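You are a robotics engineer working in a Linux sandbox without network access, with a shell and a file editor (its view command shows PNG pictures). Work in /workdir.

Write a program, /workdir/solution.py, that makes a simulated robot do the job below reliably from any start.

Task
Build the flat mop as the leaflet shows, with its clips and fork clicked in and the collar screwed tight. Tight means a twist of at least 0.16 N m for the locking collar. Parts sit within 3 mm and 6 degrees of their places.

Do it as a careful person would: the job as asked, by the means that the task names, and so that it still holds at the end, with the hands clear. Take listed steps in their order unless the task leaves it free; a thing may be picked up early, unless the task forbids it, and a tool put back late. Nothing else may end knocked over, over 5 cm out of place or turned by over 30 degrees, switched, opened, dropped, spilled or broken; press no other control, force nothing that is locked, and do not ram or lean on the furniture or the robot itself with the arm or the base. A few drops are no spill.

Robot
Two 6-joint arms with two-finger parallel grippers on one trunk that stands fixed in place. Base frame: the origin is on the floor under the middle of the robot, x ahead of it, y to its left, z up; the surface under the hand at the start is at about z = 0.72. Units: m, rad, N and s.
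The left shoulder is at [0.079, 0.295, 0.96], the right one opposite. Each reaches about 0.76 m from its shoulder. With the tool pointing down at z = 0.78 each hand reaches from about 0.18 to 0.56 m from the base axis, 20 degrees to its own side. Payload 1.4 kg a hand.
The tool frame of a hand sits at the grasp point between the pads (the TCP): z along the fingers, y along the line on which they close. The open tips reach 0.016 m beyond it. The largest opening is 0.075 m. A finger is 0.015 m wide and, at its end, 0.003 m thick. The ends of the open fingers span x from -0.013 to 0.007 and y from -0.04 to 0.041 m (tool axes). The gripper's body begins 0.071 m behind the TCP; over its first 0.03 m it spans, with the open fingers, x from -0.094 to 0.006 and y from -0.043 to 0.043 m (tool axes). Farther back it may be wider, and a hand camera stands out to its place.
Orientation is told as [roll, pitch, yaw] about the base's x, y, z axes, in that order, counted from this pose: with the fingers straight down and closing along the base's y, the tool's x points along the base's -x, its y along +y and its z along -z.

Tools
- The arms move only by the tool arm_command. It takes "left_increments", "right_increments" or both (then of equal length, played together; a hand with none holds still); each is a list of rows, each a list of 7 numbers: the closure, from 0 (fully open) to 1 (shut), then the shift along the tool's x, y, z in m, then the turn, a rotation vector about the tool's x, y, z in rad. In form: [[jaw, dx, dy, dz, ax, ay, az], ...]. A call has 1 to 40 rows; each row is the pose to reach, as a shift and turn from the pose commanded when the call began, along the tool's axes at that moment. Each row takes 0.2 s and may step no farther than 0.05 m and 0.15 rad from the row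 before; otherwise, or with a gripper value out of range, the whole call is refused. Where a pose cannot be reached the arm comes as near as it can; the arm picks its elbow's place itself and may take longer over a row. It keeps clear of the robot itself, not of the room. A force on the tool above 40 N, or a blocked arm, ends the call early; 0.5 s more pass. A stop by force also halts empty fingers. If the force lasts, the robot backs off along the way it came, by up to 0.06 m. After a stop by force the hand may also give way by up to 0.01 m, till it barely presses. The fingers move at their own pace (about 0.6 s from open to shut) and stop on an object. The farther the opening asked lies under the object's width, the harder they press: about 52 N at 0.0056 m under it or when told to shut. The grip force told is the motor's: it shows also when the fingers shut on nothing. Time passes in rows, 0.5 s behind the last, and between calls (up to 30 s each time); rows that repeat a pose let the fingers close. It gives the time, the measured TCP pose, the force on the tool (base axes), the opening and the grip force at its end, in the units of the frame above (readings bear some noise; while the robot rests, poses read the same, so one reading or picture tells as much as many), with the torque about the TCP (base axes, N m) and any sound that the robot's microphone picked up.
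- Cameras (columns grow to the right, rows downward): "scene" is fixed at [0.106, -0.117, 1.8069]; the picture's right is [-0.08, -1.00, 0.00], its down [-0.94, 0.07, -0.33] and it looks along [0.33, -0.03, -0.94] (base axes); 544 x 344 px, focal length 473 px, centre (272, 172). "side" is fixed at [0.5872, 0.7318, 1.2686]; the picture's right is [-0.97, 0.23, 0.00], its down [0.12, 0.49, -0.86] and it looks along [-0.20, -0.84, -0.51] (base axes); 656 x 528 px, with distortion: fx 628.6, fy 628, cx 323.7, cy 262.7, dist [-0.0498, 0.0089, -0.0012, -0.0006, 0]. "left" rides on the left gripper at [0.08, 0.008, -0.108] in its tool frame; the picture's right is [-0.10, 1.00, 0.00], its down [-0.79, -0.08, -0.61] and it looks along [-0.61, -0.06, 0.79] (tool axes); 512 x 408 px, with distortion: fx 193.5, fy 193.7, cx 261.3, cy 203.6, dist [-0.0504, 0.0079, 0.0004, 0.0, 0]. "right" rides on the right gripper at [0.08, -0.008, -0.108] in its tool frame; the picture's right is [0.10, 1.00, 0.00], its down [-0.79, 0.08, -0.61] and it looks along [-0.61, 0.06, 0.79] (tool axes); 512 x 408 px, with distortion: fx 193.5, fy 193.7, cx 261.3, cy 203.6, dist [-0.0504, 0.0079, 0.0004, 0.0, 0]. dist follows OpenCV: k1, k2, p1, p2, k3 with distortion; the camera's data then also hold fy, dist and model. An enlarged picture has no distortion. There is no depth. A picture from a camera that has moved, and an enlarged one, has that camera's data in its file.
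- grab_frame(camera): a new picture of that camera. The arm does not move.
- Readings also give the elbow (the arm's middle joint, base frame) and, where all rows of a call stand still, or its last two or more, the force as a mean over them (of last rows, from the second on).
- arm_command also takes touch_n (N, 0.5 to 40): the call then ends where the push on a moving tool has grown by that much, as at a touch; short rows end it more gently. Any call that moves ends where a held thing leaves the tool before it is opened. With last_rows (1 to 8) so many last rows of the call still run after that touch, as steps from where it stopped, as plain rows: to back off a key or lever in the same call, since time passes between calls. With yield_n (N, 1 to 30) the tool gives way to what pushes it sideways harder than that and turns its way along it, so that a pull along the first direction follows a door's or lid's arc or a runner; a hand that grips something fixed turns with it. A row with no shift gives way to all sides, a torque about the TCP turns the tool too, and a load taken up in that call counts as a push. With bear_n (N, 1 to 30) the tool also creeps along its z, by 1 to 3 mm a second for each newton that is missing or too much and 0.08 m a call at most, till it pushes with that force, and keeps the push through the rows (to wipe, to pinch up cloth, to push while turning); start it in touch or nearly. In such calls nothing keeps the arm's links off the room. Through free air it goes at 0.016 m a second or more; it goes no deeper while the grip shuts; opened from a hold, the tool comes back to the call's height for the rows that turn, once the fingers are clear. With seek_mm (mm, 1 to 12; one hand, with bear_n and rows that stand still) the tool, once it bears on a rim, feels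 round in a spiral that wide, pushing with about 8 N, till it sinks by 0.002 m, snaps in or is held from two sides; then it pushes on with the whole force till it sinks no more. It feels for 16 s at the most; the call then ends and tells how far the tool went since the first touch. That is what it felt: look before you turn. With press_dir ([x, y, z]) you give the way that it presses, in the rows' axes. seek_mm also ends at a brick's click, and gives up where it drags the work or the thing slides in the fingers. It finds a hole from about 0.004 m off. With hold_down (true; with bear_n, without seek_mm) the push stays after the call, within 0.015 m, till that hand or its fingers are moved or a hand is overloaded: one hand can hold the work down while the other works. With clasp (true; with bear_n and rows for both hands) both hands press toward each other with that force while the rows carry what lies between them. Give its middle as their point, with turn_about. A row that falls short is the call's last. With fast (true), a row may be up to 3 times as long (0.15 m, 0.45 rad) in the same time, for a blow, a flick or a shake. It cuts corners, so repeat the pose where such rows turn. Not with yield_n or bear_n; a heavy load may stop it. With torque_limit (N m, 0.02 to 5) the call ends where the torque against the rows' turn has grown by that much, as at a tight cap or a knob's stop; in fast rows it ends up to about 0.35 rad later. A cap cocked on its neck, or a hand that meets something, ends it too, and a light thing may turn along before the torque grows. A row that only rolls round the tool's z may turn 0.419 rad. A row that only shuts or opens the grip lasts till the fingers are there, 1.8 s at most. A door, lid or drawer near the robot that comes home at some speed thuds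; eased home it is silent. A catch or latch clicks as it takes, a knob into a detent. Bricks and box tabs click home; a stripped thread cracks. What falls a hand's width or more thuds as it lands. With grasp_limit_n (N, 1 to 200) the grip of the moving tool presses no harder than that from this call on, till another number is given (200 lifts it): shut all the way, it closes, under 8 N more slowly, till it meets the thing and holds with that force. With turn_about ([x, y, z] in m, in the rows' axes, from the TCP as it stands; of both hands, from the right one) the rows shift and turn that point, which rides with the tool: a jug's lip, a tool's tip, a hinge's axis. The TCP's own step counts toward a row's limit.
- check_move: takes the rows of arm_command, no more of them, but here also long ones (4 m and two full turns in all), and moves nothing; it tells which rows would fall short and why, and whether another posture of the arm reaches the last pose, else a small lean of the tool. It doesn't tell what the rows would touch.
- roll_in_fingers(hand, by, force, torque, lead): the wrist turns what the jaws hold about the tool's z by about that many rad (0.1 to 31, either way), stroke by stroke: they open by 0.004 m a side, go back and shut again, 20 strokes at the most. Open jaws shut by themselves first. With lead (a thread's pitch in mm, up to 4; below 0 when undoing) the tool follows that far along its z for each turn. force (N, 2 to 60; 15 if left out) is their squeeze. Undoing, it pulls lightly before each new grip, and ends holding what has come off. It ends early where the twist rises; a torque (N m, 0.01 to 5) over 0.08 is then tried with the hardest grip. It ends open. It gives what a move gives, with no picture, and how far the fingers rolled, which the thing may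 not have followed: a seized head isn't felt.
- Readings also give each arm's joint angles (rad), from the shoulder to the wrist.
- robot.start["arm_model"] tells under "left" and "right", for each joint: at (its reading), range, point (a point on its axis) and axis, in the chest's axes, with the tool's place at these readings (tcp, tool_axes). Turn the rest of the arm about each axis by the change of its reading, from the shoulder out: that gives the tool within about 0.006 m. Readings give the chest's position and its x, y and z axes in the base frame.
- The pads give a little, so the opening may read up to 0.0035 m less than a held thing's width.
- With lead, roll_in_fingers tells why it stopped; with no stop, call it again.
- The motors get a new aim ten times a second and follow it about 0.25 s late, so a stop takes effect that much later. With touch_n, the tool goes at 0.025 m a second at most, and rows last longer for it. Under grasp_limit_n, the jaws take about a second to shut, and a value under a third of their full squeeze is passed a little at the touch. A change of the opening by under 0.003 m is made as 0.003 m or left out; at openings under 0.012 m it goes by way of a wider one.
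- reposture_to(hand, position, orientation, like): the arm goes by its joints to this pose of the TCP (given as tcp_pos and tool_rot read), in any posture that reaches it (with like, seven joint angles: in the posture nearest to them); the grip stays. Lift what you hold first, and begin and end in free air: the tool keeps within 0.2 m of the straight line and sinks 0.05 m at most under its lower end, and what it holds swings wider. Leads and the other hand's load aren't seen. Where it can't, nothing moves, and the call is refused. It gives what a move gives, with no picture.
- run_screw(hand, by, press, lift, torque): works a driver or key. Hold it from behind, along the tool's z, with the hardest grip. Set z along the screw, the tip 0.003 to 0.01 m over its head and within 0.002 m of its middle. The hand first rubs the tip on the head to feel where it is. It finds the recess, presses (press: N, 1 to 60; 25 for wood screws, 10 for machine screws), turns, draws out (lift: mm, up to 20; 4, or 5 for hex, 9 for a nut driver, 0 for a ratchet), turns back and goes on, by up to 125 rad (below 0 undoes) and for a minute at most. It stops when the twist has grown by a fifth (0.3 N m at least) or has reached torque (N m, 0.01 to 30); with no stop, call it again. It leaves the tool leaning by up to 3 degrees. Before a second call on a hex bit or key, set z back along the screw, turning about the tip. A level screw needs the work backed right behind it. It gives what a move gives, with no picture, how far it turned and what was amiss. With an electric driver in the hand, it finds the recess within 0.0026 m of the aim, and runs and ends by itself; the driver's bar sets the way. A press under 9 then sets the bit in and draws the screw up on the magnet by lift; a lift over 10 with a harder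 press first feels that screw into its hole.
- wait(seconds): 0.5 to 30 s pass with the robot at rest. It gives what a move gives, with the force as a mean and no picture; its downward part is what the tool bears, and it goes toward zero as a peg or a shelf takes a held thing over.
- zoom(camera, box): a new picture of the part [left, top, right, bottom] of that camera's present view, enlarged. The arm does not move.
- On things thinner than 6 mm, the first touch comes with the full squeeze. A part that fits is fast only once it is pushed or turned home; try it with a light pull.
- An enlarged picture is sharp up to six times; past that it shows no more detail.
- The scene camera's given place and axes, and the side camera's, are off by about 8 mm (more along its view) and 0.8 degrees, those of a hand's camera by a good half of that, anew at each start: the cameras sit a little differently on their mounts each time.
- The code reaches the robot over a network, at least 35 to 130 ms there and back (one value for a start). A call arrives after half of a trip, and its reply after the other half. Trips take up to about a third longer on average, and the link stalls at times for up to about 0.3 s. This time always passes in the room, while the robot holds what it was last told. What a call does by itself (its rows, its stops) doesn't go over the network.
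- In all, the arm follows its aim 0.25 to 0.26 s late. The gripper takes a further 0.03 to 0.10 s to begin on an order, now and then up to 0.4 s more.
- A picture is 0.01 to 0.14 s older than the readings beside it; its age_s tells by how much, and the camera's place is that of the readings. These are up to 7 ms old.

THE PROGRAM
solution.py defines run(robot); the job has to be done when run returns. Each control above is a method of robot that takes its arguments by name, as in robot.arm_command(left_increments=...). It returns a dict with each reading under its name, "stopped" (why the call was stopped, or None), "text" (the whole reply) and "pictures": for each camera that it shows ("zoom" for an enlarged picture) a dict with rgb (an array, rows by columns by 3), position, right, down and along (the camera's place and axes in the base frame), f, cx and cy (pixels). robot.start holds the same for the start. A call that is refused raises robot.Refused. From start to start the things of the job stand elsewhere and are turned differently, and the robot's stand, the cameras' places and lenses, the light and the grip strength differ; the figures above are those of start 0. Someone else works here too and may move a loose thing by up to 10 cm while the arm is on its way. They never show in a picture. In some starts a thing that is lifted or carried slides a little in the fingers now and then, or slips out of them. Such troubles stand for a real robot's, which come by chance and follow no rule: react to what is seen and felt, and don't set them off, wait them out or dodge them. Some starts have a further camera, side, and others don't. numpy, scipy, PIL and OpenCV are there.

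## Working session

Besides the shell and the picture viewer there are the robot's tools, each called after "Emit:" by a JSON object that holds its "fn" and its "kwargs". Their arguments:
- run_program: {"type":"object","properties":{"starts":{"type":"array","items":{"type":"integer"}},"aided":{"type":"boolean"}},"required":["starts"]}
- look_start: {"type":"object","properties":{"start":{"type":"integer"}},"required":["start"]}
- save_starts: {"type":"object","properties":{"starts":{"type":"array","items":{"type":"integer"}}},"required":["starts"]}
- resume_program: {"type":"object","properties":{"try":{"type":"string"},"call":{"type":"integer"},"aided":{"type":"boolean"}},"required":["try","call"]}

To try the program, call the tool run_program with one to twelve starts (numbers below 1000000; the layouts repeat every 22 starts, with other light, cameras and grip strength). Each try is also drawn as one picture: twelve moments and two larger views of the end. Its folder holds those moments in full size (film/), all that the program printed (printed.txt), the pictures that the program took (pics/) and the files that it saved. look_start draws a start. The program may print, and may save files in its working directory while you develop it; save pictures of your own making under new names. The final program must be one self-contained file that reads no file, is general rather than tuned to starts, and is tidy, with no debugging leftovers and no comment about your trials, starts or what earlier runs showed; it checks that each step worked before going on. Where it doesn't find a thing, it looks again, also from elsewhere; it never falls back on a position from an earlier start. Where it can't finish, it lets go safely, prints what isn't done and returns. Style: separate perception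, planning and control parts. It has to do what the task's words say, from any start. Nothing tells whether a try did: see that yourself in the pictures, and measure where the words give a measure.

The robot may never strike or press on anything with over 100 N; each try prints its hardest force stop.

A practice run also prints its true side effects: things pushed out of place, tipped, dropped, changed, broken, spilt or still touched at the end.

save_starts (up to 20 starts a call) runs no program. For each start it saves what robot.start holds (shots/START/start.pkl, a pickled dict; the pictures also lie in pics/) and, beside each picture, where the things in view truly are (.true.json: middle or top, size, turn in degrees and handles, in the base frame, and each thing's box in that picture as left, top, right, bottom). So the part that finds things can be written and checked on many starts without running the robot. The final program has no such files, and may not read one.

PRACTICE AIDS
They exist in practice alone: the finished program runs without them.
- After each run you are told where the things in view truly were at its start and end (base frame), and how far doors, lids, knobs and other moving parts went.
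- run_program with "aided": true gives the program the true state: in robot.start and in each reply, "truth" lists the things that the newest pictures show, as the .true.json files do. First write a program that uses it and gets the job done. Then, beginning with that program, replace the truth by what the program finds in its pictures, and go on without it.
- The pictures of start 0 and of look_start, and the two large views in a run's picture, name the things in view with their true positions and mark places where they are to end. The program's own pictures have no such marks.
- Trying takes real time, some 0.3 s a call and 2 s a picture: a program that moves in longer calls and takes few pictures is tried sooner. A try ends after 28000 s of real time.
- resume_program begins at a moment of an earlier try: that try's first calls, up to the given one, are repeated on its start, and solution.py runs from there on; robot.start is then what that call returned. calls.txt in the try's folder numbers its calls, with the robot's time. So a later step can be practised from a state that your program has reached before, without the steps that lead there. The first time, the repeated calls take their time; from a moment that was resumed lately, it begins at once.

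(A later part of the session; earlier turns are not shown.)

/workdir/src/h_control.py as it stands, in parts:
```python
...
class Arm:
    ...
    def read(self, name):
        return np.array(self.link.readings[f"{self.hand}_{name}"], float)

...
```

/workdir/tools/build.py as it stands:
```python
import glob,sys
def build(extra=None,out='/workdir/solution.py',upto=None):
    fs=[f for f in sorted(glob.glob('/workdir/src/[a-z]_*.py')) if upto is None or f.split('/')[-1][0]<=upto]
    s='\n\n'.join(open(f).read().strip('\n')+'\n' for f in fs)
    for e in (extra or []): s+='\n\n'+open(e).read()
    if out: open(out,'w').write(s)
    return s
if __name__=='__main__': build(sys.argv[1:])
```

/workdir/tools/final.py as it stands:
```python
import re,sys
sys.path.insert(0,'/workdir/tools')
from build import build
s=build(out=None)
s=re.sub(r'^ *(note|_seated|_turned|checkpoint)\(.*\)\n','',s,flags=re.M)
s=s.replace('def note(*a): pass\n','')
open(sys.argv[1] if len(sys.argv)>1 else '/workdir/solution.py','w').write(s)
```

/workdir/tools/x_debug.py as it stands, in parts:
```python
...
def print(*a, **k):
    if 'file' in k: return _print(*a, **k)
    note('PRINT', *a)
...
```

```bash
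cd /workdir; cat src/e_search.py src/f_planning.py
```

```text
# =============================================================================
# Perception: searching the table
# =============================================================================

SURE, GOOD, LIKELY, FAINT = 0.65, 0.45, 0.4, 0.25
CELL = 3 * MM
GRID = np.stack(np.meshgrid(np.arange(0.17, 0.88, CELL), np.arange(-0.9, 0.6, CELL), indexing="ij"), axis=-1)
BLOBS = {LEAFLET: (0.04, 0.035), STAND: (0.035, 0.025), CLIP: (0.014, 0.01),
         FORK: (0.018, 0.015), SOCKET: (0.04, 0.013), PIN: (0.008, 0.008), TUBE: (0.011, 0.009),
         COLLAR: (0.015, 0.014)}


@dataclass(eq=False)
class Thing:
    """A thing with its pose, how well the pictures bore that out, and the shift that frees it of where it is."""
    kind: Kind
    pose: np.ndarray
    score: float = 1.0
    out: np.ndarray = field(default_factory=lambda: 0.03 * Z)

    @property
    def middle(self):
        return apply(self.pose, self.kind.middle)

    @property
    def hull(self):
        return self.kind.hull.moved(self.pose)

    @property
    def solids(self):
        return [solid.moved(self.pose) for solid in self.kind.shape.solids]


def from_above(view, image, height):
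    """An image of the view laid out on the table's grid at a height, and the cells that the view shows."""
    points = np.dstack([GRID, np.full(GRID.shape[:2], TABLE_Z + height)])
    uv = view.project(points)
    shown = view.shows(uv) & ((points - view.eye) @ view.camera[:3, 2] > 0.03)
    return sample(image, uv) * shown, shown


def blobs(kind, view, known, most, fallen=False):
    """Places where the view shows a patch of the part's colour and about its size, each after its clearness.

    The tube's patch is its knob, which is told from dark lines by having nothing dark around it.
    """
    found, blockers = [], view.blockers + [solid for thing in known for solid in thing.solids]
    height, size = BLOBS[kind]
    for floor in (0, STAND_HEIGHT, PLATE_TOP)[:2 + fallen]:
        like, shown = from_above(view, view.likeness[kind.colour], floor + height)
        inner, outer, seen = (cv2.GaussianBlur(image, (0, 0), share * size / CELL)
                              for image, share in ((like, 0.5), (like, 1.6), (shown.astype(np.float32), 1.6)))
        if kind is TUBE:
            outer = np.maximum(outer, 0.8 * cv2.dilate(inner, cv2.circle(np.zeros((17, 17), np.uint8), (8, 8), 8, 1)))
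        response = (inner - outer / np.maximum(seen, 0.3)) * shown
        peaks = (response > 0.12) & (response == cv2.dilate(response, np.ones((2 * int(1.5 * size / CELL) + 1,) * 2)))
        places = np.c_[GRID[peaks], np.full(peaks.sum(), TABLE_Z + floor + height)]
        free = ~hidden(blockers, view.eye, places, 6 * MM * (kind is not TUBE))
        free &= np.abs(floor_at(known, places) - floor) < (PLATE_TOP if fallen else STAND_HEIGHT) / 2
        found += zip(response[peaks][free], places[free])
    return sorted(found, key=lambda blob: -blob[0])[:most]


def teal_patches(view):
    """The middles of the largest patches of the plate's colour."""
    like = cv2.GaussianBlur(from_above(view, view.likeness[TEAL], PLATE_TOP)[0], (0, 0), 2)
    outlines = cv2.findContours((like > 0.4).astype(np.uint8), cv2.RETR_EXTERNAL, cv2.CHAIN_APPROX_SIMPLE)[0]
    middles = [cv2.minAreaRect(outline)[0] for outline in sorted(outlines, key=cv2.contourArea, reverse=True)[:3]]
    return [np.r_[GRID[int(row), int(column)], TABLE_Z + PLATE_TOP] for column, row in middles]


def floor_at(things, places):
    """The height over the table of what a part lies on at places (..., 3)."""
    floor = np.zeros(np.shape(places)[:-1])
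    for hull in (thing.hull for thing in things if thing.kind in (PLATE, STAND)):
        over = hull.distance(places * (1, 1, 0) + (hull.high[2] - MM) * Z) < 0
        floor = np.maximum(floor, over * (hull.high[2] - TABLE_Z))
    return floor


def grounded(kind, T, view, floor):
    """The pose moved along the line of sight till the thing lies on a floor that far over the table."""
    ray = apply(T, kind.middle) - view.eye
    drop = TABLE_Z + floor - apply(T, kind.hull.corners)[:, 2].min()
    return shift(ray * drop / min(ray[2], -0.3 * np.linalg.norm(ray))) @ T


def credit(thing, mistaken):
    """A find counts less where one has proved mistaken before."""
    return 0.6 ** sum(old.kind is thing.kind and np.linalg.norm(old.middle - thing.middle) < 0.02 for old in mistaken)


def search(kind, views, known, most, fallen=False, doubt=3.0, found=(), mistaken=()):
    """The things of a kind that the views show apart from the known ones, with those found before; clearest first.

    Things that may have fallen are looked for in all their rests, and on the plate too.
    """
    found, blockers = list(found), [solid for thing in known for solid in thing.solids]
    places = [(*blob, view) for view in views for blob in blobs(kind, view, known, most + 2, fallen)]
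    for _, place, view in sorted(places, key=lambda item: -item[0])[:3 * most + 6]:
        sure = [thing for thing in found if thing.score > SURE]
        if len(sure) >= most:
            break
        if any(np.linalg.norm((thing.middle - place)[:2]) < 0.035 for thing in sure):
            continue
        radius = 0.01 + 0.45 * BLOBS[kind][1] + kind.radius / 4
        floor = floor_at(known, place)
        poses = [shift(floor * Z) @ T for T in rest_poses(kind, place, None if fallen else 1)]
        fit = find_near(kind, poses, view, radius, doubt, blockers)
        new = Thing(kind, grounded(kind, fit.pose, view, floor), fit.score * standing_out(kind, fit.pose, view))
        new.score *= credit(new, mistaken)
        same = [thing for thing in found if np.linalg.norm((thing.middle - new.middle)[:2]) < max(0.027, kind.radius)]
        if all(new.score > thing.score for thing in same):
            found = [thing for thing in found if thing not in same] + [new]
    return sorted(found, key=lambda thing: -thing.score)


def find_leaflet(views, plate):
    """The leaflet, which leans behind the parts and faces the robot; or None."""
    found = []
    for view in views:
        for _, place in blobs(LEAFLET, view, [], 7):
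            if np.linalg.norm(place - plate[:3, 3]) > 0.15:
                fit = find_near(LEAFLET, [T for T in rest_poses(LEAFLET, place) if T[0, 0] > 0.8], view, 0.09, 10)
                found.append(Thing(LEAFLET, grounded(LEAFLET, fit.pose, view, 0), fit.score))
    return max((thing for thing in found if thing.score > LIKELY), key=lambda thing: thing.score, default=None)


def find_tube(views, stand, known, found, mistaken):
    """The tube hardly shows from above and is taken to be in its stand. Once it is missed there, it is looked for lying."""
    upright = Thing(TUBE, stand.pose @ shift(STAND_FLOOR * Z), SURE, (STAND_HEIGHT + 0.01) * Z)
    lying = [thing for thing in found if thing.pose[2, 2] < 0.9]
    if credit(upright, mistaken) < 1:
        upright.score /= 2
        lying = search(TUBE, views, known + [upright], 1, True, found=lying, mistaken=mistaken)
    return sorted(lying + [upright], key=lambda thing: -thing.score)


def standing_out(kind, T, view):
    """How much of the shape's outline has another colour beside it."""
    edges = visible_edges(kind.shape, T, view)
    ours = edges.outline & (edges.colour == kind.colour)
    if not ours.any():
        return 0.0
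    beside = edges.points + 2 * (edges.outside - edges.points)
    return 1 - 0.6 * view.like(edges.colour[ours], view.project(apply(T, beside[ours]))).mean()


def bare_table(views):
    """The cells in which some view shows nothing but the table."""
    bare = np.zeros(GRID.shape[:2], bool)
    for view in views:
        red, blue, light = view.tints
        plain = (np.abs(blue - red) < 0.11) & (np.abs(red) < 0.07) & (light > -1.2)
        bare |= from_above(view, plain.astype(np.float32), 0)[0] > 0.5
    return cv2.medianBlur(bare.astype(np.uint8), 5) > 0


def right_edge(bare):
    """The y at which the table ends on the right, where a wall may stand."""
    share = bare[(GRID[:, 0, 0] > 0.25) & (GRID[:, 0, 0] < 0.58)].mean(axis=0)
    solid = np.convolve(share > 0.45, np.ones(15), "full")[14:] == 15
    return GRID[0, solid.argmax(), 1]


def hole_shown(T, view, blockers):
    """From -1 to 1, how surely the socket in this pose has its cross hole where the view should show it."""
    eye = apply(inv(T), view.eye)
    centre = np.array([np.sign(eye[0]) * 11.8 * MM, 0, SOCKET_HOLE])
    spots = [apply(T, centre + ring(r, 0, 12) @ ALONG_X.T) for r in mm(1.3, 5.5)]
    if hidden([*view.blockers, *blockers], view.eye, spots[0], 1 * MM).any() or not view.shows(view.project(spots[1])).all():
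        return 0.0
    inside, around = (np.median(sample(view.tints[2], view.project(points))) for points in spots)
    return (2 * ramp(around - inside, 0.08, 0.55) - 1) * ramp(abs(unit(eye - centre)[0]), 0.3, 0.7)
# =============================================================================
# Planning: room to move
# =============================================================================

BODY_MARGIN = 3 * MM
LINK_BALLS = ([(1, Z * z, 0.05) for z in np.linspace(0, UPPER_ARM, 6)]
              + [(2, rot(-Y * FOREARM_BEND)[:, 2] * z + X * -0.02, 0.05) for z in np.linspace(0, FOREARM, 8)]
              + [(3, mm(0, 0, 20), 0.045), (3, mm(-60, 0, 74), 0.045), (3, mm(-60, 0, 30), 0.04)])
HAND_BALLS = [(6, mm(*point), radius * MM) for *point, radius in (
    (-44, 0, -165, 45), (-44, 0, -115, 50), (-70, 0, -70, 62), (-15, 0, -70, 62), (-20, 0, -20, 55),
    (20, 0, -122, 25), (55, 0, -122, 25), (91, 0, -121, 30))]
FURNITURE = [box((-0.15, -0.44, 0), (0.165, 0.44, 0.875)), box((-0.07, -0.05, 0), (0.03, 0.05, 2)),
             box((-1, -2, 0), (2, 2, TABLE_Z))]
JOINT_ROOM, SPARE_REACH, ACROSS = 0.05, 0.006, np.cos(58 * DEG)


def balls(frames, layout):
    """The centres (..., n, 3) and radii of balls that ride on an arm's links."""
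    link, offset, radius = (np.array(column) for column in zip(*layout))
    frames = frames[..., link, :, :]
    return (frames[..., :3, :3] @ offset[..., None])[..., 0] + frames[..., :3, 3], radius


class Space:
    """The room that one arm has among solids and beside the other arm."""

    def __init__(self, hand, calibration, solids, other_joints):
        self.hand, self.calibration, self.solids = hand, calibration, FURNITURE + list(solids)
        self.other = balls(links(other_hand(hand), other_joints), LINK_BALLS + HAND_BALLS)

    def strain(self, poses):
        """For tool poses (..., 4, 4): 0 with room in all joints, more near a limit, infinite out of reach."""
        q, spare = self.calibration.posture(self.hand, poses)
        room = np.delete(np.minimum(q - JOINT_LOW, JOINT_HIGH - q), 2, axis=-1).min(axis=-1)
        strain = ramp(room, 0.3, JOINT_ROOM) ** 2 + ramp(spare, 0.05, SPARE_REACH) ** 2 + 10 * ramp(spare, 0.026, SPARE_REACH) ** 2
        return np.where((room > JOINT_ROOM) & (spare > SPARE_REACH), strain, np.inf)

    def clearance(self, q, width, load=None, enough=0.03):
        """For joint angles (m, 6): how far arm, hand and load (points in the tool frame) stay from everything."""
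        frames = links(self.hand, np.atleast_2d(q))
        local = hand_cloud(width) if load is None else np.vstack([hand_cloud(width), load])
        centres, radii = balls(frames, LINK_BALLS[2:])
        points = np.concatenate([centres, local @ frames[:, 6, :3, :3].transpose(0, 2, 1) + frames[:, 6, None, :3, 3]], 1)
        radii = np.r_[radii, np.full(len(BODY_CLOUD), BODY_MARGIN), np.zeros(len(local) - len(BODY_CLOUD))]
        low, high = (points - radii[:, None]).min(axis=1) - enough, (points + radii[:, None]).max(axis=1) + enough
        least = np.full(len(points), enough)
        for solid in self.solids:
            near = ((solid.low < high) & (solid.high > low)).all(axis=1)
            if near.any():
                least[near] = np.minimum(least[near], (solid.distance(points[near]) - radii).min(axis=1))
        outer = np.r_[:len(LINK_BALLS) - 2, len(LINK_BALLS) - 2:len(radii):7]
        apart = cdist(points[:, outer].reshape(-1, 3), self.other[0]).reshape(len(points), len(outer), -1)
        return np.minimum(least, (apart - radii[outer, None] - self.other[1]).min(axis=(1, 2)) - 0.015)

    def clearance_at(self, poses, width, load=None):
        """The clearance at tool poses (..., 4, 4)."""
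        q = inverse(self.hand, poses)[0]
        return self.clearance(q.reshape(-1, 6), width, load).reshape(q.shape[:-1])

    def admits(self, tool, width):
        """Whether the hand can be at a pose, if only just."""
        return self.calibration.posture(self.hand, tool)[1] > 0 and self.clearance_at(tool, width) > -3 * MM

    def route(self, start, goal, width, load, margin):
        """Joint angles to pass through from start to goal, or None: the shortest free way in a lazy roadmap."""
        ends = np.array([start, goal])
        tools = forward(self.hand, ends)
        allowed = np.minimum(self.clearance(ends, width, load), margin) - 2 * MM
        nodes = [start, goal]
        for T in tools:
            inward = unit((ARM_BASE[self.hand] - T[:3, 3]) * (1, 1, 0))
            for step in (0.04 * Z, 0.09 * Z, 0.16 * Z + 0.04 * inward, 0.1 * Z + 0.1 * inward, -0.07 * T[:3, 2],
                         -0.14 * T[:3, 2]):
                q, spare = inverse(self.hand, shift(step) @ T)
                nodes += [q] if spare > 0 else []
        chance = np.random.default_rng(0)
        nodes += list(start + (goal - start) * chance.random((60, 1))
                      + chance.normal((0, -0.35, 0, 0, 0, 0), (0.35, 0.3, 0.3, 0.3, 0.2, 0.3), (60, 6)))
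        nodes = np.clip(nodes, JOINT_LOW + 0.05, JOINT_HIGH - 0.05)
        nodes[:, 2] = np.maximum(nodes[:, 2], FOREARM_BEND + 0.35)
        nodes[:2] = ends

        def free(q):
            places = forward(self.hand, q)[:, None, :3, 3]
            needed = (allowed + 0.15 * np.linalg.norm(places - tools[:, :3, 3], axis=-1)).min(axis=1)
            return self.clearance(q, width, load) > np.minimum(needed, margin)

        nodes = nodes[np.r_[True, True, free(nodes[2:])]]
        length = joint_distance(nodes[:, None], nodes)
        cost, checked = length + 0.05, set()
        for _ in range(300):
            before = dijkstra(cost, indices=0, return_predecessors=True)[1]
            if before[1] < 0:
                break
            path = [1]
            while path[0] != 0:
                path.insert(0, before[path[0]])
            for a, b in zip(path, path[1:]):
                if (a, b) not in checked:
                    checked.add((a, b))
                    if not free(np.linspace(nodes[a], nodes[b], int(length[a, b] / 0.015) + 3)[1:-1]).all():
                        cost[a, b] = cost[b, a] = np.inf
                        break
            else:
                return nodes[path]
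        return None


def joint_distance(a, b):
    """About how far the hand's parts travel between two postures."""
    return np.linalg.norm((a - b) * (0.5, 0.5, 0.45, 0.25, 0.18, 0.12), axis=-1)


def other_hand(hand):
    return HANDS[hand == "left"]


def parked(hand, inward=-0.35):
    """Joint angles with the arm folded back, its camera looking down, and turned that far toward the middle."""
    return np.array([-inward if hand == "left" else inward, -0.75, 2.2, 1.05, 0, 0])


def viewpoints(space, target, distances, width, across=0 * Z, count=400):
    """Free joint angles at which the hand's camera sees a target past the fingers and the trunk, the nearest first.

    The line of sight may be asked to run across a direction.
    """
    chance, sight, found = np.random.default_rng(1), unit((-0.35, 0, 0.94)), []
    for distance in distances:
        yaws = heading(target - ARM_BASE[space.hand]) + chance.uniform(-1.4, 1.4, count)
        R = spins(Z, yaws) @ spins(-Y, chance.uniform(-0.5, 0.9, count)) @ TOOL_DOWN
        poses = transforms(R, target - R @ (CAMERA + distance * sight))
        poses = poses[(space.strain(poses) < 0.7) & (np.abs(R @ sight @ across) < ACROSS)][:40]
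        poses = poses[[not hidden(FURNITURE[:1], apply(T, CAMERA), target + ring(0.05, 0, 6), 0).any() for T in poses]]
        if len(poses):
            found += list(inverse(space.hand, poses[space.clearance_at(poses, width) >= 0.03])[0])
        if len(found) >= 25:
            break
    return found


def beside(space, tool, load, point):
    """A pose near the tool's from which its camera sees the most around a point past the load and the fingers."""
    poses = np.array([shift(offset) @ tool for offset in np.vstack([ring(r, 0.006, 12) for r in (0.035, 0.05)])])
    solids = finger_solids(load.width) + [load.kind.hull.moved(load.pose)]
    spots = np.vstack([point + ring(0.012, z, 8) for z in (0, -0.022)])
    unseen = np.array([hidden(solids, CAMERA, apply(inv(T), spots), 2 * MM).mean() for T in poses])
    cost = 3 * unseen + 0.3 * space.strain(poses) + 10 * np.linalg.norm((poses - tool)[:, :3, 3], axis=1)
    return poses[np.where(space.clearance_at(poses, load.width, load.cloud) > 5 * MM, cost, np.inf).argmin()]
```

```bash
cd /workdir; cat src/g_transfer.py
```

```text
# =============================================================================
# Planning: how a part gets to its seat
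# =============================================================================

HOVER, STAND_OFF = mm(4, 60)
REGRASP_COST = 2.5
BLIND_SIGHTS = {CLIP: (70 * DEG, 78 * DEG), PIN: (58 * DEG, 72 * DEG)}
END_ON_SIGHT = 55 * DEG, 80 * DEG
HAND_OUTLINE = hand_cloud(0.03)[ConvexHull(hand_cloud(0.03)).vertices]


@dataclass(eq=False)
class Station:
    """A pose in which a part lies or may be put, the shift that frees it from there, and what a visit costs extra."""
    pose: np.ndarray
    out: np.ndarray
    seat: np.ndarray = None
    final: bool = False
    cost: float = 0.0


@dataclass
class Visit:
    """A hand at a station, with the part's pose there and the grasp on it."""
    hand: str
    station: Station
    pose: np.ndarray
    grasp: Grasp

    @property
    def tool(self):
        return self.pose @ self.grasp.tool


def seat_stations(world, step):
    return [Station(world.plate @ seat, -(step.depth + HOVER) * (world.plate @ seat)[:3, :3] @ step.way, seat, True)
            for seat in world.free_seats(step)]


def free_spots(world, radius, most, without=None):
    """Bare places on the table with that much room around them, spread out, the roomiest first."""
    room = cv2.distanceTransform(world.bare.astype(np.uint8), cv2.DIST_L2, 3)[::5, ::5].ravel() * CELL
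    places = GRID[::5, ::5].reshape(-1, 2)
    keep = (room > radius) & (np.abs(places[:, 0] - 0.45) < 0.19) & (np.abs(places[:, 1]) < 0.5)
    places = np.c_[places[keep], np.full(keep.sum(), TABLE_Z + 0.01)]
    apart = np.min([solid.distance(places) for solid in world.obstacles(without)], axis=0)
    spots = []
    for k in np.argsort(-np.minimum(apart, 0.07) + 0.1 * np.abs(places[:, 0] - 0.42) + 0.03 * np.abs(places[:, 1])):
        if apart[k] > radius + 0.012 and all(np.linalg.norm(places[k] - spot) > 0.07 for spot in spots):
            spots.append(places[k])
    return spots[:most]


def relay_stations(world, kind, without=None, fallen=False):
    """Where a part can be put down to be taken anew; one that has fallen may have to be laid on its side."""
    spots = free_spots(world, 0.012 + min(kind.radius / 2, 0.025), 14, without)
    places = list(itertools.product(spots, kind.rests[:2 if kind is FORK else 1]))
    if fallen:
        places += itertools.product(spots[:5], kind.rests[2:])
    poses = [shift((*spot[:2], 0)) @ turn(Z * yaw) @ rest for spot, rest in places
             for yaw in np.arange(0, max(kind.period if rest[2, 2] > 0.99 else 6.28, 0.1), 30 * DEG)]
    if kind is TUBE:
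        solids = world.obstacles(without) + FURNITURE[:1]
        poses = [T for T in poses if all(solid.distance(apply(T, kind.cloud)).min() > 0.02 for solid in solids)]
    if kind is COLLAR:
        poses.append(world.stand.pose @ shift(STAND_HEIGHT * Z))
    return [Station(T, 0.02 * Z, cost=5.0 * (kind is TUBE)) for T in poses]


class Transfer:
    """Finds the cheapest chain of grasps over stations to a seat. Collisions are checked only where it matters."""

    def __init__(self, kind, stations, spaces, grasps):
        self.stations, self.spaces, self.grasps = stations, spaces, grasps
        self.parts = np.array([station.pose for station in stations])[:, None] @ kind.twins
        self.holds = np.array([grasp.tool for grasp in grasps])
        self.final = np.array([station.final for station in stations])
        self.outs = np.array([station.out for station in stations])
        self.cost = np.full((len(spaces), *self.parts.shape[:2], len(grasps)), np.inf)
        self.checked = np.zeros(self.cost.shape, bool)
        heights = (np.einsum("vi,gij->vgj", part[:, 2], self.holds) for part in self.parts)
        index = np.nonzero([(z[..., 2] < 0.2) & ((z[..., :3] @ HAND_OUTLINE.T).min(-1) + z[..., 3] > TABLE_Z) for z in heights])
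        tools = self.parts[index[:2]] @ self.holds[index[2]]
        tilt, sight = np.arccos(np.clip(-tools[:, 2, 2], -1, 1)), np.arccos(-tools[:, 2, :3] @ unit(PADS - CAMERA))
        awkward = (tilt**2 + 0.6 * ramp(sight, 50 * DEG, 90 * DEG)) * (1 + self.final[index[0]])
        if kind in BLIND_SIGHTS:
            awkward += 4 * self.final[index[0]] * ramp(sight, *BLIND_SIGHTS[kind])
        if kind in (SOCKET, TUBE):
            awkward += 4 * (self.parts[index[0], 0, 2, 2] < 0.7) * ramp(sight, *END_ON_SIGHT)
        awkward += np.array([grasp.cost for grasp in grasps])[index[2]] / 2
        awkward += np.array([station.cost for station in stations])[index[0]]
        for cost, space in zip(self.cost, spaces):
            cost[index] = awkward + space.strain(self.ways(tools, self.outs[index[0]])).max(axis=1) * 0.6

    @staticmethod
    def ways(tools, outs):
        """For tool poses at stations (n, 4, 4): these, and the ends of the ways with the part and without it."""
        poses = np.repeat(tools[:, None], 3, axis=1)
        poses[:, 1, :3, 3] += outs
        poses[:, 2, :3, 3] -= STAND_OFF * tools[:, :3, 2]
        return poses

    def check(self, h, s, g, rank):
        """Adds the collisions to the costs of a hand's most promising visits at a station, among grasps like g."""
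        width, space = self.grasps[g].width, self.spaces[h]
        unlike = np.array([grasp.width != width for grasp in self.grasps])
        rank = np.where(self.checked[h, s] | unlike, np.inf, self.cost[h, s] + rank)
        rank[:, g] -= 0.3
        order = np.argsort(rank, axis=None)[:8]
        v, g = np.unravel_index(order[np.isfinite(rank.ravel()[order])], rank.shape)
        there, shut, opened = self.ways(self.parts[s, v] @ self.holds[g], self.outs[s]).swapaxes(0, 1)
        clear = np.minimum(space.clearance_at(np.linspace(there, shut, 3), width),
                           space.clearance_at(np.linspace(there, opened, 3), width + FINGER_GAP)).min(axis=0)
        self.cost[h, s, v, g] += np.where(clear > 0.5 * MM, ramp(clear, 5 * MM, 0), np.inf)
        self.checked[h, s, v, g] = True

    def first_visit(self, starts=1, held=None):
        """The visit that picks the part up at one of the first stations or, given (hand, grasp) as indices, puts it down."""
        for _ in range(400):
            visits = self.cost.min(axis=2)
            value = np.where(self.final, 0, np.inf)
            for _ in range(4):
                carried = (visits + value[:, None]).min(axis=1)
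                value = np.where(self.final, 0, REGRASP_COST + (visits + carried[:, None]).min(axis=(0, 2)))
            carried = (visits + value[:, None]).min(axis=1)
            chain, s, grip = [], value[:starts].argmin(), held
            self.total = carried[held] if held else value[s] - REGRASP_COST
            if not np.isfinite(self.total):
                break
            while not chain or not self.final[s]:
                if grip is None:
                    grip = np.unravel_index((visits[:, s] + carried).argmin(), carried.shape)
                    chain.append((grip[0], s, grip[1], carried[grip[0]]))
                (h, g), before = grip, s
                s = (visits[h, :, g] + value).argmin()
                chain.append((h, s, g, visits[h, before] if len(chain) else np.where(np.arange(len(self.grasps)) == g, 0, np.inf)))
                grip = None
            open_ones = [(h, s, g, rank) for h, s, g, rank in chain if not self.checked[h, s, self.cost[h, s, :, g].argmin(), g]]
            if not open_ones:
                self.chain = [Visit(self.spaces[h].hand, self.stations[s], self.parts[s, self.cost[h, s, :, g].argmin()],
                                    self.grasps[g]) for h, s, g, _ in chain]
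                return self.chain[0]
            for entry in open_ones:
                self.check(*entry)
        raise Trouble("no way to the seat was found")


def spaces_for(world, without=None):
    return [Space(hand, world.calibration, world.obstacles(without), parked(other_hand(hand))) for hand in HANDS]


def goals(world, step, kind, T, without=None):
    """The stations for a part that has the pose T. Without a step, any place where it stands as usual will do."""
    relays = relay_stations(world, kind, without, fallen=T[2, 2] < (-0.3 if kind is FORK else 0.7))
    if step:
        return seat_stations(world, step) + relays
    return [replace(station, final=abs(station.pose[2, 2] - kind.rests[0][2, 2]) < 0.1) for station in relays]


def plan_pick(world, step, thing):
    """The visit that takes a loose part on its way to a step's seat, or aside.

    Where there is no other way, the fingers come crooked to a part with flat sides, which turns as they close.
    """
    kind, starts = thing.kind, [Station(thing.pose, thing.out)]
    if kind in (FORK, PIN) and thing.hull.low[2] < TABLE_Z + 4 * MM:
        pivot = apply(thing.pose @ kind.grasps[0].tool, PADS)
        starts += [Station(turn(Z * a * DEG, pivot) @ thing.pose, thing.out, cost=2 + abs(a) / 10)
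                   for a in (-33, -22, -11, 11, 22, 33)]
    stations = starts + goals(world, step, kind, thing.pose, thing if step else None)
    return Transfer(kind, stations, spaces_for(world, thing), kind.grasps).first_visit(len(starts))


def plan_place(world, step, load):
    """The visit that puts a held part into a step's seat, or down on the way there, or aside.

    If there is no such way, the part is set down leaning, as little as will do.
    """
    for goal, lean in [(step, 0)] + [(None, a * DEG) for a in (0, 8, -8, 16, -16, 30, -30, 50, -50)]:
        grasps = [Grasp(inv(turn(Y * lean, PADS) @ load.pose), load.width)] + load.kind.grasps
        with suppress(Trouble):
            transfer = Transfer(load.kind, goals(world, goal, load.kind, load.lay), spaces_for(world), grasps)
            visit = transfer.first_visit(held=(HANDS.index(load.hand), 0))
            T = visit.tool @ load.pose
            rise = np.subtract(*(apply(A, load.kind.hull.corners)[:, 2].min() for A in (visit.pose, T)))
            return Visit(load.hand, visit.station, shift(rise * Z) @ T, load.grasp)
    raise Trouble(f"there is no place for the {load.kind.name}")


def plan_clearing(world, step, thing):
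    """The loose neighbour that keeps the hands from a part."""
    others = [other for other in world.loose if other is not thing and other.kind is not TUBE]
    for other in sorted(others, key=lambda other: np.linalg.norm(other.middle - thing.middle))[:3]:
        cleared = copy(world)
        cleared.loose = [kept for kept in world.loose if kept is not other]
        with suppress(Trouble):
            plan_pick(cleared, step, thing)
            return other
    raise Trouble(f"no hand can take the {thing.kind.name}")


def plan_press(world, step, seat):
    """The visit in which fingertips push a part into its seat with the least give in the arm."""
    part, choices = world.plate @ seat, []
    way = part[:3, :3] @ step.way
    for space in spaces_for(world):
        for T in part @ step.kind.twins:
            tools = T @ np.array([press.tool for press in step.presses])
            for press, tool, strain in zip(step.presses, tools, space.strain(tools) + space.strain(shift(-0.03 * way) @ tools)):
                if strain < np.inf:
                    lead = give(space.hand, inverse(space.hand, tool)[0], apply(tool, FINGER_REACH * Z), -20 * Z)
                    choices.append((10 * np.abs(lead).max() + 0.3 * strain, space, Visit(space.hand, None, T, press)))
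    for _, space, visit in sorted(choices, key=lambda choice: choice[0]):
        poses = np.array([shift(-back * way) @ visit.tool for back in mm(7, 30)])
        if space.clearance_at(poses, visit.grasp.width).min() > 4 * MM:
            return visit
    raise Trouble(f"no hand can push on the {step.kind.name}")


def plan_orbit(world, collar):
    """The hand and its poses, in the collar's frame, for the longest clockwise stroke round the tube."""
    yaws, best = np.arange(360, 0, -6) * DEG, (0, None, None)
    for space in spaces_for(world):
        for tilt in np.r_[-80:-40:5, 45:81:5] * DEG:
            R = spins(Z, yaws) @ rot(-Y * tilt) @ TOOL_DOWN
            local = transforms(R, COLLAR_GRIP * Z - R @ PADS)
            strain = space.strain(collar @ local)
            free = strain < 0.8
            if free.sum() > best[0]:
                poses = collar @ local[free]
                clear = np.minimum(space.clearance_at(poses, COLLAR_WIDTH + FINGER_GAP),
                                   space.clearance_at(poses @ shift(-0.04 * Z), COLLAR_WIDTH + FINGER_GAP))
                free[free] = clear > 6 * MM
                smooth = np.abs(np.diff(inverse(space.hand, collar @ local)[0], axis=0, append=0)).max(axis=1) < 0.3
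                smooth[-1] = True
                for start in np.flatnonzero(free):
                    count = np.argmin(np.r_[np.roll(free & np.roll(smooth, 1), -start)[:25], False])
                    if count > best[0]:
                        best = count, space.hand, np.roll(local, -start, axis=0)[:count]
    if best[0] < 4:
        raise Trouble("no hand can turn the collar")
    return best[1:]
```

```bash
cd /workdir; cat > tools/lint.py <<'EOF'
import ast,sys,re,collections
src=open(sys.argv[1]).read(); tree=ast.parse(src)
loads=collections.Counter(n.id for n in ast.walk(tree) if isinstance(n,ast.Name) and isinstance(n.ctx,ast.Load))
attrs=collections.Counter(n.attr for n in ast.walk(tree) if isinstance(n,ast.Attribute) and isinstance(n.ctx,ast.Load))
top=set()
for n in tree.body:
    names=[]
    if isinstance(n,(ast.FunctionDef,ast.ClassDef)): names=[n.name]
    elif isinstance(n,ast.Assign): names=[m.id for t in n.targets for m in ast.walk(t) if isinstance(m,ast.Name)]
    elif isinstance(n,(ast.Import,ast.ImportFrom)): names=[(a.asname or a.name).split('.')[0] for a in n.names]
    for k in names:
        if k in top: print('twice',k)
        top.add(k)
        if not loads[k]: print('unused top',k)
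    if isinstance(n,ast.ClassDef):
        for m in n.body:
            if isinstance(m,ast.FunctionDef) and not m.name.startswith('__') and not attrs[m.name]: print('unused method',n.name,m.name)
            if isinstance(m,ast.AnnAssign) and not attrs[m.target.id]: print('unused field',n.name,m.target.id)
for n in ast.walk(tree):
    if isinstance(n,ast.Attribute) and isinstance(n.ctx,ast.Store) and not attrs[n.attr]: print('attr never read',n.attr,n.lineno)
    if isinstance(n,ast.FunctionDef):
        st={m.id for m in ast.walk(n) if isinstance(m,ast.Name) and isinstance(m.ctx,ast.Store)}|{a.arg for a in n.args.args}
        ld={m.id for m in ast.walk(n) if isinstance(m,ast.Name) and isinstance(m.ctx,ast.Load)}
        for k in st-ld-{'_','self'}: print('unused local',n.name,k)
        for k in st&top: print('shadows',n.name,k)
import builtins
allst={m.id for m in ast.walk(tree) if isinstance(m,ast.Name) and isinstance(m.ctx,ast.Store)}|{a.arg for m in ast.walk(tree) if isinstance(m,ast.arguments) for a in m.args+[x for x in (m.vararg,m.kwarg) if x]}|{m.name for m in ast.walk(tree) if isinstance(m,(ast.FunctionDef,ast.ExceptHandler))}
for k in loads:
    if k not in top and k not in allst and not hasattr(builtins,k): print('undefined',k)
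L=src.split('\n'); print(len(L),'lines; over 120:',sum(len(l)>120 for l in L),'over 125:',sum(len(l)>125 for l in L),'max',max(map(len,L)))
EOF
python tools/final.py /tmp/clean.py; python tools/lint.py /tmp/clean.py; awk 'length>120 {print NR": "length": "$0}' /tmp/clean.py | wc -l; grep -n "chain\|\.total" tools/x_debug.py
```

```text
unused top between
unused top frame_along
unused top tool_pose
unused top CLIP_HEIGHT
unused method Arm push
unused top run
shadows match beside
shadows standing_out beside
shadows hole_shown around
2826 lines; over 120: 33 over 125: 14 max 140
33
77:    note('plan', ','.join(u.hand[0] + '%d' % (np.degrees(np.arccos(-u.tool[2, 2].clip(-1, 1))) * np.sign(-u.tool[2, 0])) for u in self.chain), 'cost', float(self.total), 'at', v.tool[:3, 3], 'crooked' * (v.station.cost > 0), 'spare %.0f' % (1000 * self.spaces[0].calibration.posture(v.hand, v.tool)[1]))
```

```bash
cd /workdir; grep -n "between(\|frame_along\|tool_pose\|CLIP_HEIGHT\|\.push\b" tools/*.py tools/*.sh | cut -c1-120 | head -20; for f in src/*.py; do awk -v f=$(basename $f .py) 'length>120 && $0 !~ /^ *note\(/ {print f":"NR": "$0}' $f; done; sed -n 68,80p tools/x_debug.py | cut -c1-200
```

```text
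tools/x_collect.py:42:                    T=tool_pose(p,heading(p-ARM_BASE[h])+rng.uniform(-1.3,1.3),rng.uniform(-0.4,0.
tools/x_debug.py:124:    note('  t %.1f %.3f tw %.3f' % (at, torque, twist), 'F', s.arm.push, 'off', (apply(s.arm.tool, 
tools/x_e1.py:13:        note(tag, (step.depth - w.lacking(step, seat)) * 1000, arm.push, [(k.name, d[k]['centre'], d[k]
tools/x_exp.py:22:        note('a', float(a), 'yaw %.1f' % np.degrees(heading(T0[:3, 1]) - heading(arm.tool[:3, 1])), 'F
tools/x_map.py:17:        w.advance(step, seat, 5.5 * MM); F = arm.push @ seat[:3, :3]
tools/x_pin.py:22:        a = at(); w.advance(step, seat, 6 * MM); b = at(); F = arm.push @ seat[:3, :3]
tools/x_trace.py:11:            note('   ~', g[:3] * 1000, g[3:] / DEG, 'lead', (self.aim - self.reading)[:3, 3] @ seat[
c_models:97:     corners = [ring(12.2 * MM, z * MM) + mm(x, y, 0) for x in (-117.5, 117.5) for y in (-35.2, 35.2) for z in (0, -11.5)]
c_models:120:         holes += [outer.moved(turn(Z * np.pi * (side < 0))), outer.moved(turn(Z * np.pi * (side < 0)) @ shift(mm(-34.1, 0, 0)))]
c_models:261:            [grasp for sign in (1, -1) for grasp in pinches((-14, 0, 2), sign * Y, 16) + pinches((-12, 0, 0), sign * X, 24, 4, 9)])
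c_models:272:     R = (spins(Z, np.array(yaws) * DEG)[:, None] @ TOOL_DOWN @ spins(hinge, np.arange(-50, 51, 5) * DEG)).reshape(-1, 3, 3)
d_perception:163:     offset = steps[3:-3][best] + np.clip((before - after) / (2 * np.minimum(before - 2 * here + after, -1e-6)), -0.5, 0.5)
d_perception:274:                 for start in [T] + match(kind.shape, poses, offsets, view, 2.5 * MM, blockers, keep=4)), key=lambda fit: fit.score)
d_perception:282:         poses += [shift((*place[:2], 0)) @ turn(Z * a) @ rest @ shift(off * Z) for a in np.arange(0, max(period, 0.01), step)]
e_search:130:     """The tube hardly shows from above and is taken to be in its stand. Once it is missed there, it is looked for lying."""
e_search:171:     if hidden([*view.blockers, *blockers], view.eye, spots[0], 1 * MM).any() or not view.shows(view.project(spots[1])).all():
e_vision:117:         return solids + [thing.hull.grown(margin) for thing, margin in ((self.stand, 2 * MM), (self.leaflet, 0.015)) if thing]
e_vision:125:     """A part in a hand, with its poses: where it lay, and in the tool's frame as last seen and as gripped or slid to."""
e_vision:161:     views = [cameras.look(hand, np.vstack([around(corner, 0.01 + radius) for corner in world.built_things()[0].hull.corners])),
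e_vision:171:     fit = max((fit_edges(shape, T, views, belief(0.01, 0.05), 4 * MM, blockers) for T in starts), key=lambda fit: fit.score)
e_vision:257:     fit = max((fit_edges(shape, T, [view], prior, 1.5 * MM) for T in starts), key=lambda fit: fit.support, default=NO_FIT)
f_planning:35:         strain = ramp(room, 0.3, JOINT_ROOM) ** 2 + ramp(spare, 0.05, SPARE_REACH) ** 2 + 10 * ramp(spare, 0.026, SPARE_REACH) ** 2
f_planning:43:         points = np.concatenate([centres, local @ frames[:, 6, :3, :3].transpose(0, 2, 1) + frames[:, 6, None, :3, 3]], 1)
g_transfer:82:         index = np.nonzero([(z[..., 2] < 0.2) & ((z[..., :3] @ HAND_OUTLINE.T).min(-1) + z[..., 3] > TABLE_Z) for z in heights])
g_transfer:118:         """The visit that picks the part up at one of the first stations or, given (hand, grasp) as indices, puts it down."""
g_transfer:136:                 chain.append((h, s, g, visits[h, before] if len(chain) else np.where(np.arange(len(self.grasps)) == g, 0, np.inf)))
g_transfer:138:             open_ones = [(h, s, g, rank) for h, s, g, rank in chain if not self.checked[h, s, self.cost[h, s, :, g].argmin(), g]]
g_transfer:140:                 self.chain = [Visit(self.spaces[h].hand, self.stations[s], self.parts[s, self.cost[h, s, :, g].argmin()],
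g_transfer:209:             for press, tool, strain in zip(step.presses, tools, space.strain(tools) + space.strain(shift(-0.03 * way) @ tools)):
h_control:65:         """Runs through the aims in as many calls as they need. An arm that leans may end early, and tells if it did not."""
h_control:95:         self.follow([np.clip(self.posture(T), JOINT_LOW + 0.02, JOINT_HIGH - 0.02) for T in forward(self.hand, route[1:])])
h_control:107:         """Leans on what the hand touches, here or at a pose, with about this force at a point; tells whether it could."""
h_control:120:         """If the work within fails, the hand goes back to where it is now, first opening to the width if one is given."""
i_worker:17:         return Space(hand, self.world.calibration, self.world.obstacles() + self.unknown, self.arms[other_hand(hand)].joints)
i_worker:48:         return sorted((hand for hand in HANDS if self.cargo(hand) is None), key=lambda hand: np.linalg.norm(point - ARM_BASE[hand]))
i_worker:149:                     found[kind] = search(kind, views, known, count, fallen and kind is not STAND, found=found[kind], mistaken=self.mistaken)
j_fitter:122:         """Moves the tool along a way to a pose, both in the plate's frame; gives the plate's pose and what is left to go.
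j_fitter:144:         """Feeds the pin through the holes, leaning it another way if it misses the far one or sticks, or else out again.
j_fitter:325:         """Grips the pin that has not gone home, levels it and draws it out. If that fails, it counts as fitted again."""
k_screw:72:             twist, enough = (max(twists[-3:]), 2 * TWIST_RISING) if link.latched < latched else (np.mean(twists[-3:]), TWIST_AIM)
                if name == 'sight_tube': extra = gap(a[1], f.pose)[3:] / DEG; _record('tube', view=a[0], foot=a[1], blockers=a[2])
                if name == 'fit_plate': extra = _truth(PLATE, apply(f.pose, PLATE.middle)) + ' yaw %.1f' % np.degrees(heading(f.pose[:3, 0]))
                if name == 'sight_load': extra = gap(a[1] @ shift(PADS), f.pose); extra = str(np.r_[extra[:3] @ a[1][:3, :3] * 1000, extra[3:] @ a[1][:3, :3] / DEG]) + ' ' + _truth(a[2].kind, apply(f.
                note(' ', txt, extra)
    globals()[name] = outer
_wrap('sight_thing'); _wrap('sight_tube'); _wrap('fit_plate'); _wrap('sight_load'); _wrap('find_plate'); _wrap('fit_fingertips')
_first = Transfer.first_visit
def _first_logged(self, *a, **k):
    v = _first(self, *a, **k)
    note('plan', ','.join(u.hand[0] + '%d' % (np.degrees(np.arccos(-u.tool[2, 2].clip(-1, 1))) * np.sign(-u.tool[2, 0])) for u in self.chain), 'cost', float(self.total), 'at', v.tool[:3, 3], 'crooked'
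    return v
Transfer.first_visit = _first_logged
_survey = Worker.survey
```

```bash
cd /workdir; cat tools/ed.py | head -40; grep -n "key=lambda fit" src/*.py | cut -c1-190
```

```text
import re
def sub(f, old, new, n=1):
    p='/workdir/src/'+f+'.py' if '/' not in f else '/workdir/'+f; s=open(p).read()
    assert s.count(old)>=1, ('missing', f, old[:70])
    assert n!=1 or s.count(old)==1, ('ambiguous', f, old[:70])
    open(p,'w').write(s.replace(old,new))
def define(f, name, new, indent=0):
    """replace a def/class (with its body) by new text"""
    p='/workdir/src/'+f+'.py' if '/' not in f else '/workdir/'+f; L=open(p).read().split('\n'); pre=' '*indent
    idx=[i for i,l in enumerate(L) if re.match(pre+r'(def|class) '+name+r'\b',l)]
    assert len(idx)==1,(f,name,idx)
    i=idx[0]; j=i+1
    while j<len(L) and (not L[j].strip() or L[j].startswith(pre+' ')): j+=1
    while not L[j-1].strip(): j-=1
    if not new.strip():
        while j<len(L) and not L[j].strip(): j+=1
        L[i:j]=[]
    else:
        new=new.strip('\n')
        if indent and not new.startswith(' '): new='\n'.join(pre+l if l else l for l in new.split('\n'))
        L[i:j]=new.split('\n')
    open(p,'w').write('\n'.join(L))
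src/d_perception.py:274:                for start in [T] + match(kind.shape, poses, offsets, view, 2.5 * MM, blockers, keep=4)), key=lambda fit: fit.score)
src/d_perception.py:292:    return max(fits, key=lambda fit: fit.score, default=replace(NO_FIT, pose=poses[0]))
src/e_calibration.py:11:    return max(fits, key=lambda fit: fit.support)
src/e_vision.py:152:    best = max(fits, key=lambda fit: fit.score, default=NO_FIT)
src/e_vision.py:171:    fit = max((fit_edges(shape, T, views, belief(0.01, 0.05), 4 * MM, blockers) for T in starts), key=lambda fit: fit.score)
src/e_vision.py:202:                   key=lambda fit: fit.score, default=kept)
src/e_vision.py:230:    fit = max(fits, key=lambda fit: fit.score, default=NO_FIT)
src/e_vision.py:247:    fit = max(fits, key=lambda fit: fit.score, default=NO_FIT)
src/e_vision.py:257:    fit = max((fit_edges(shape, T, [view], prior, 1.5 * MM) for T in starts), key=lambda fit: fit.support, default=NO_FIT)
```

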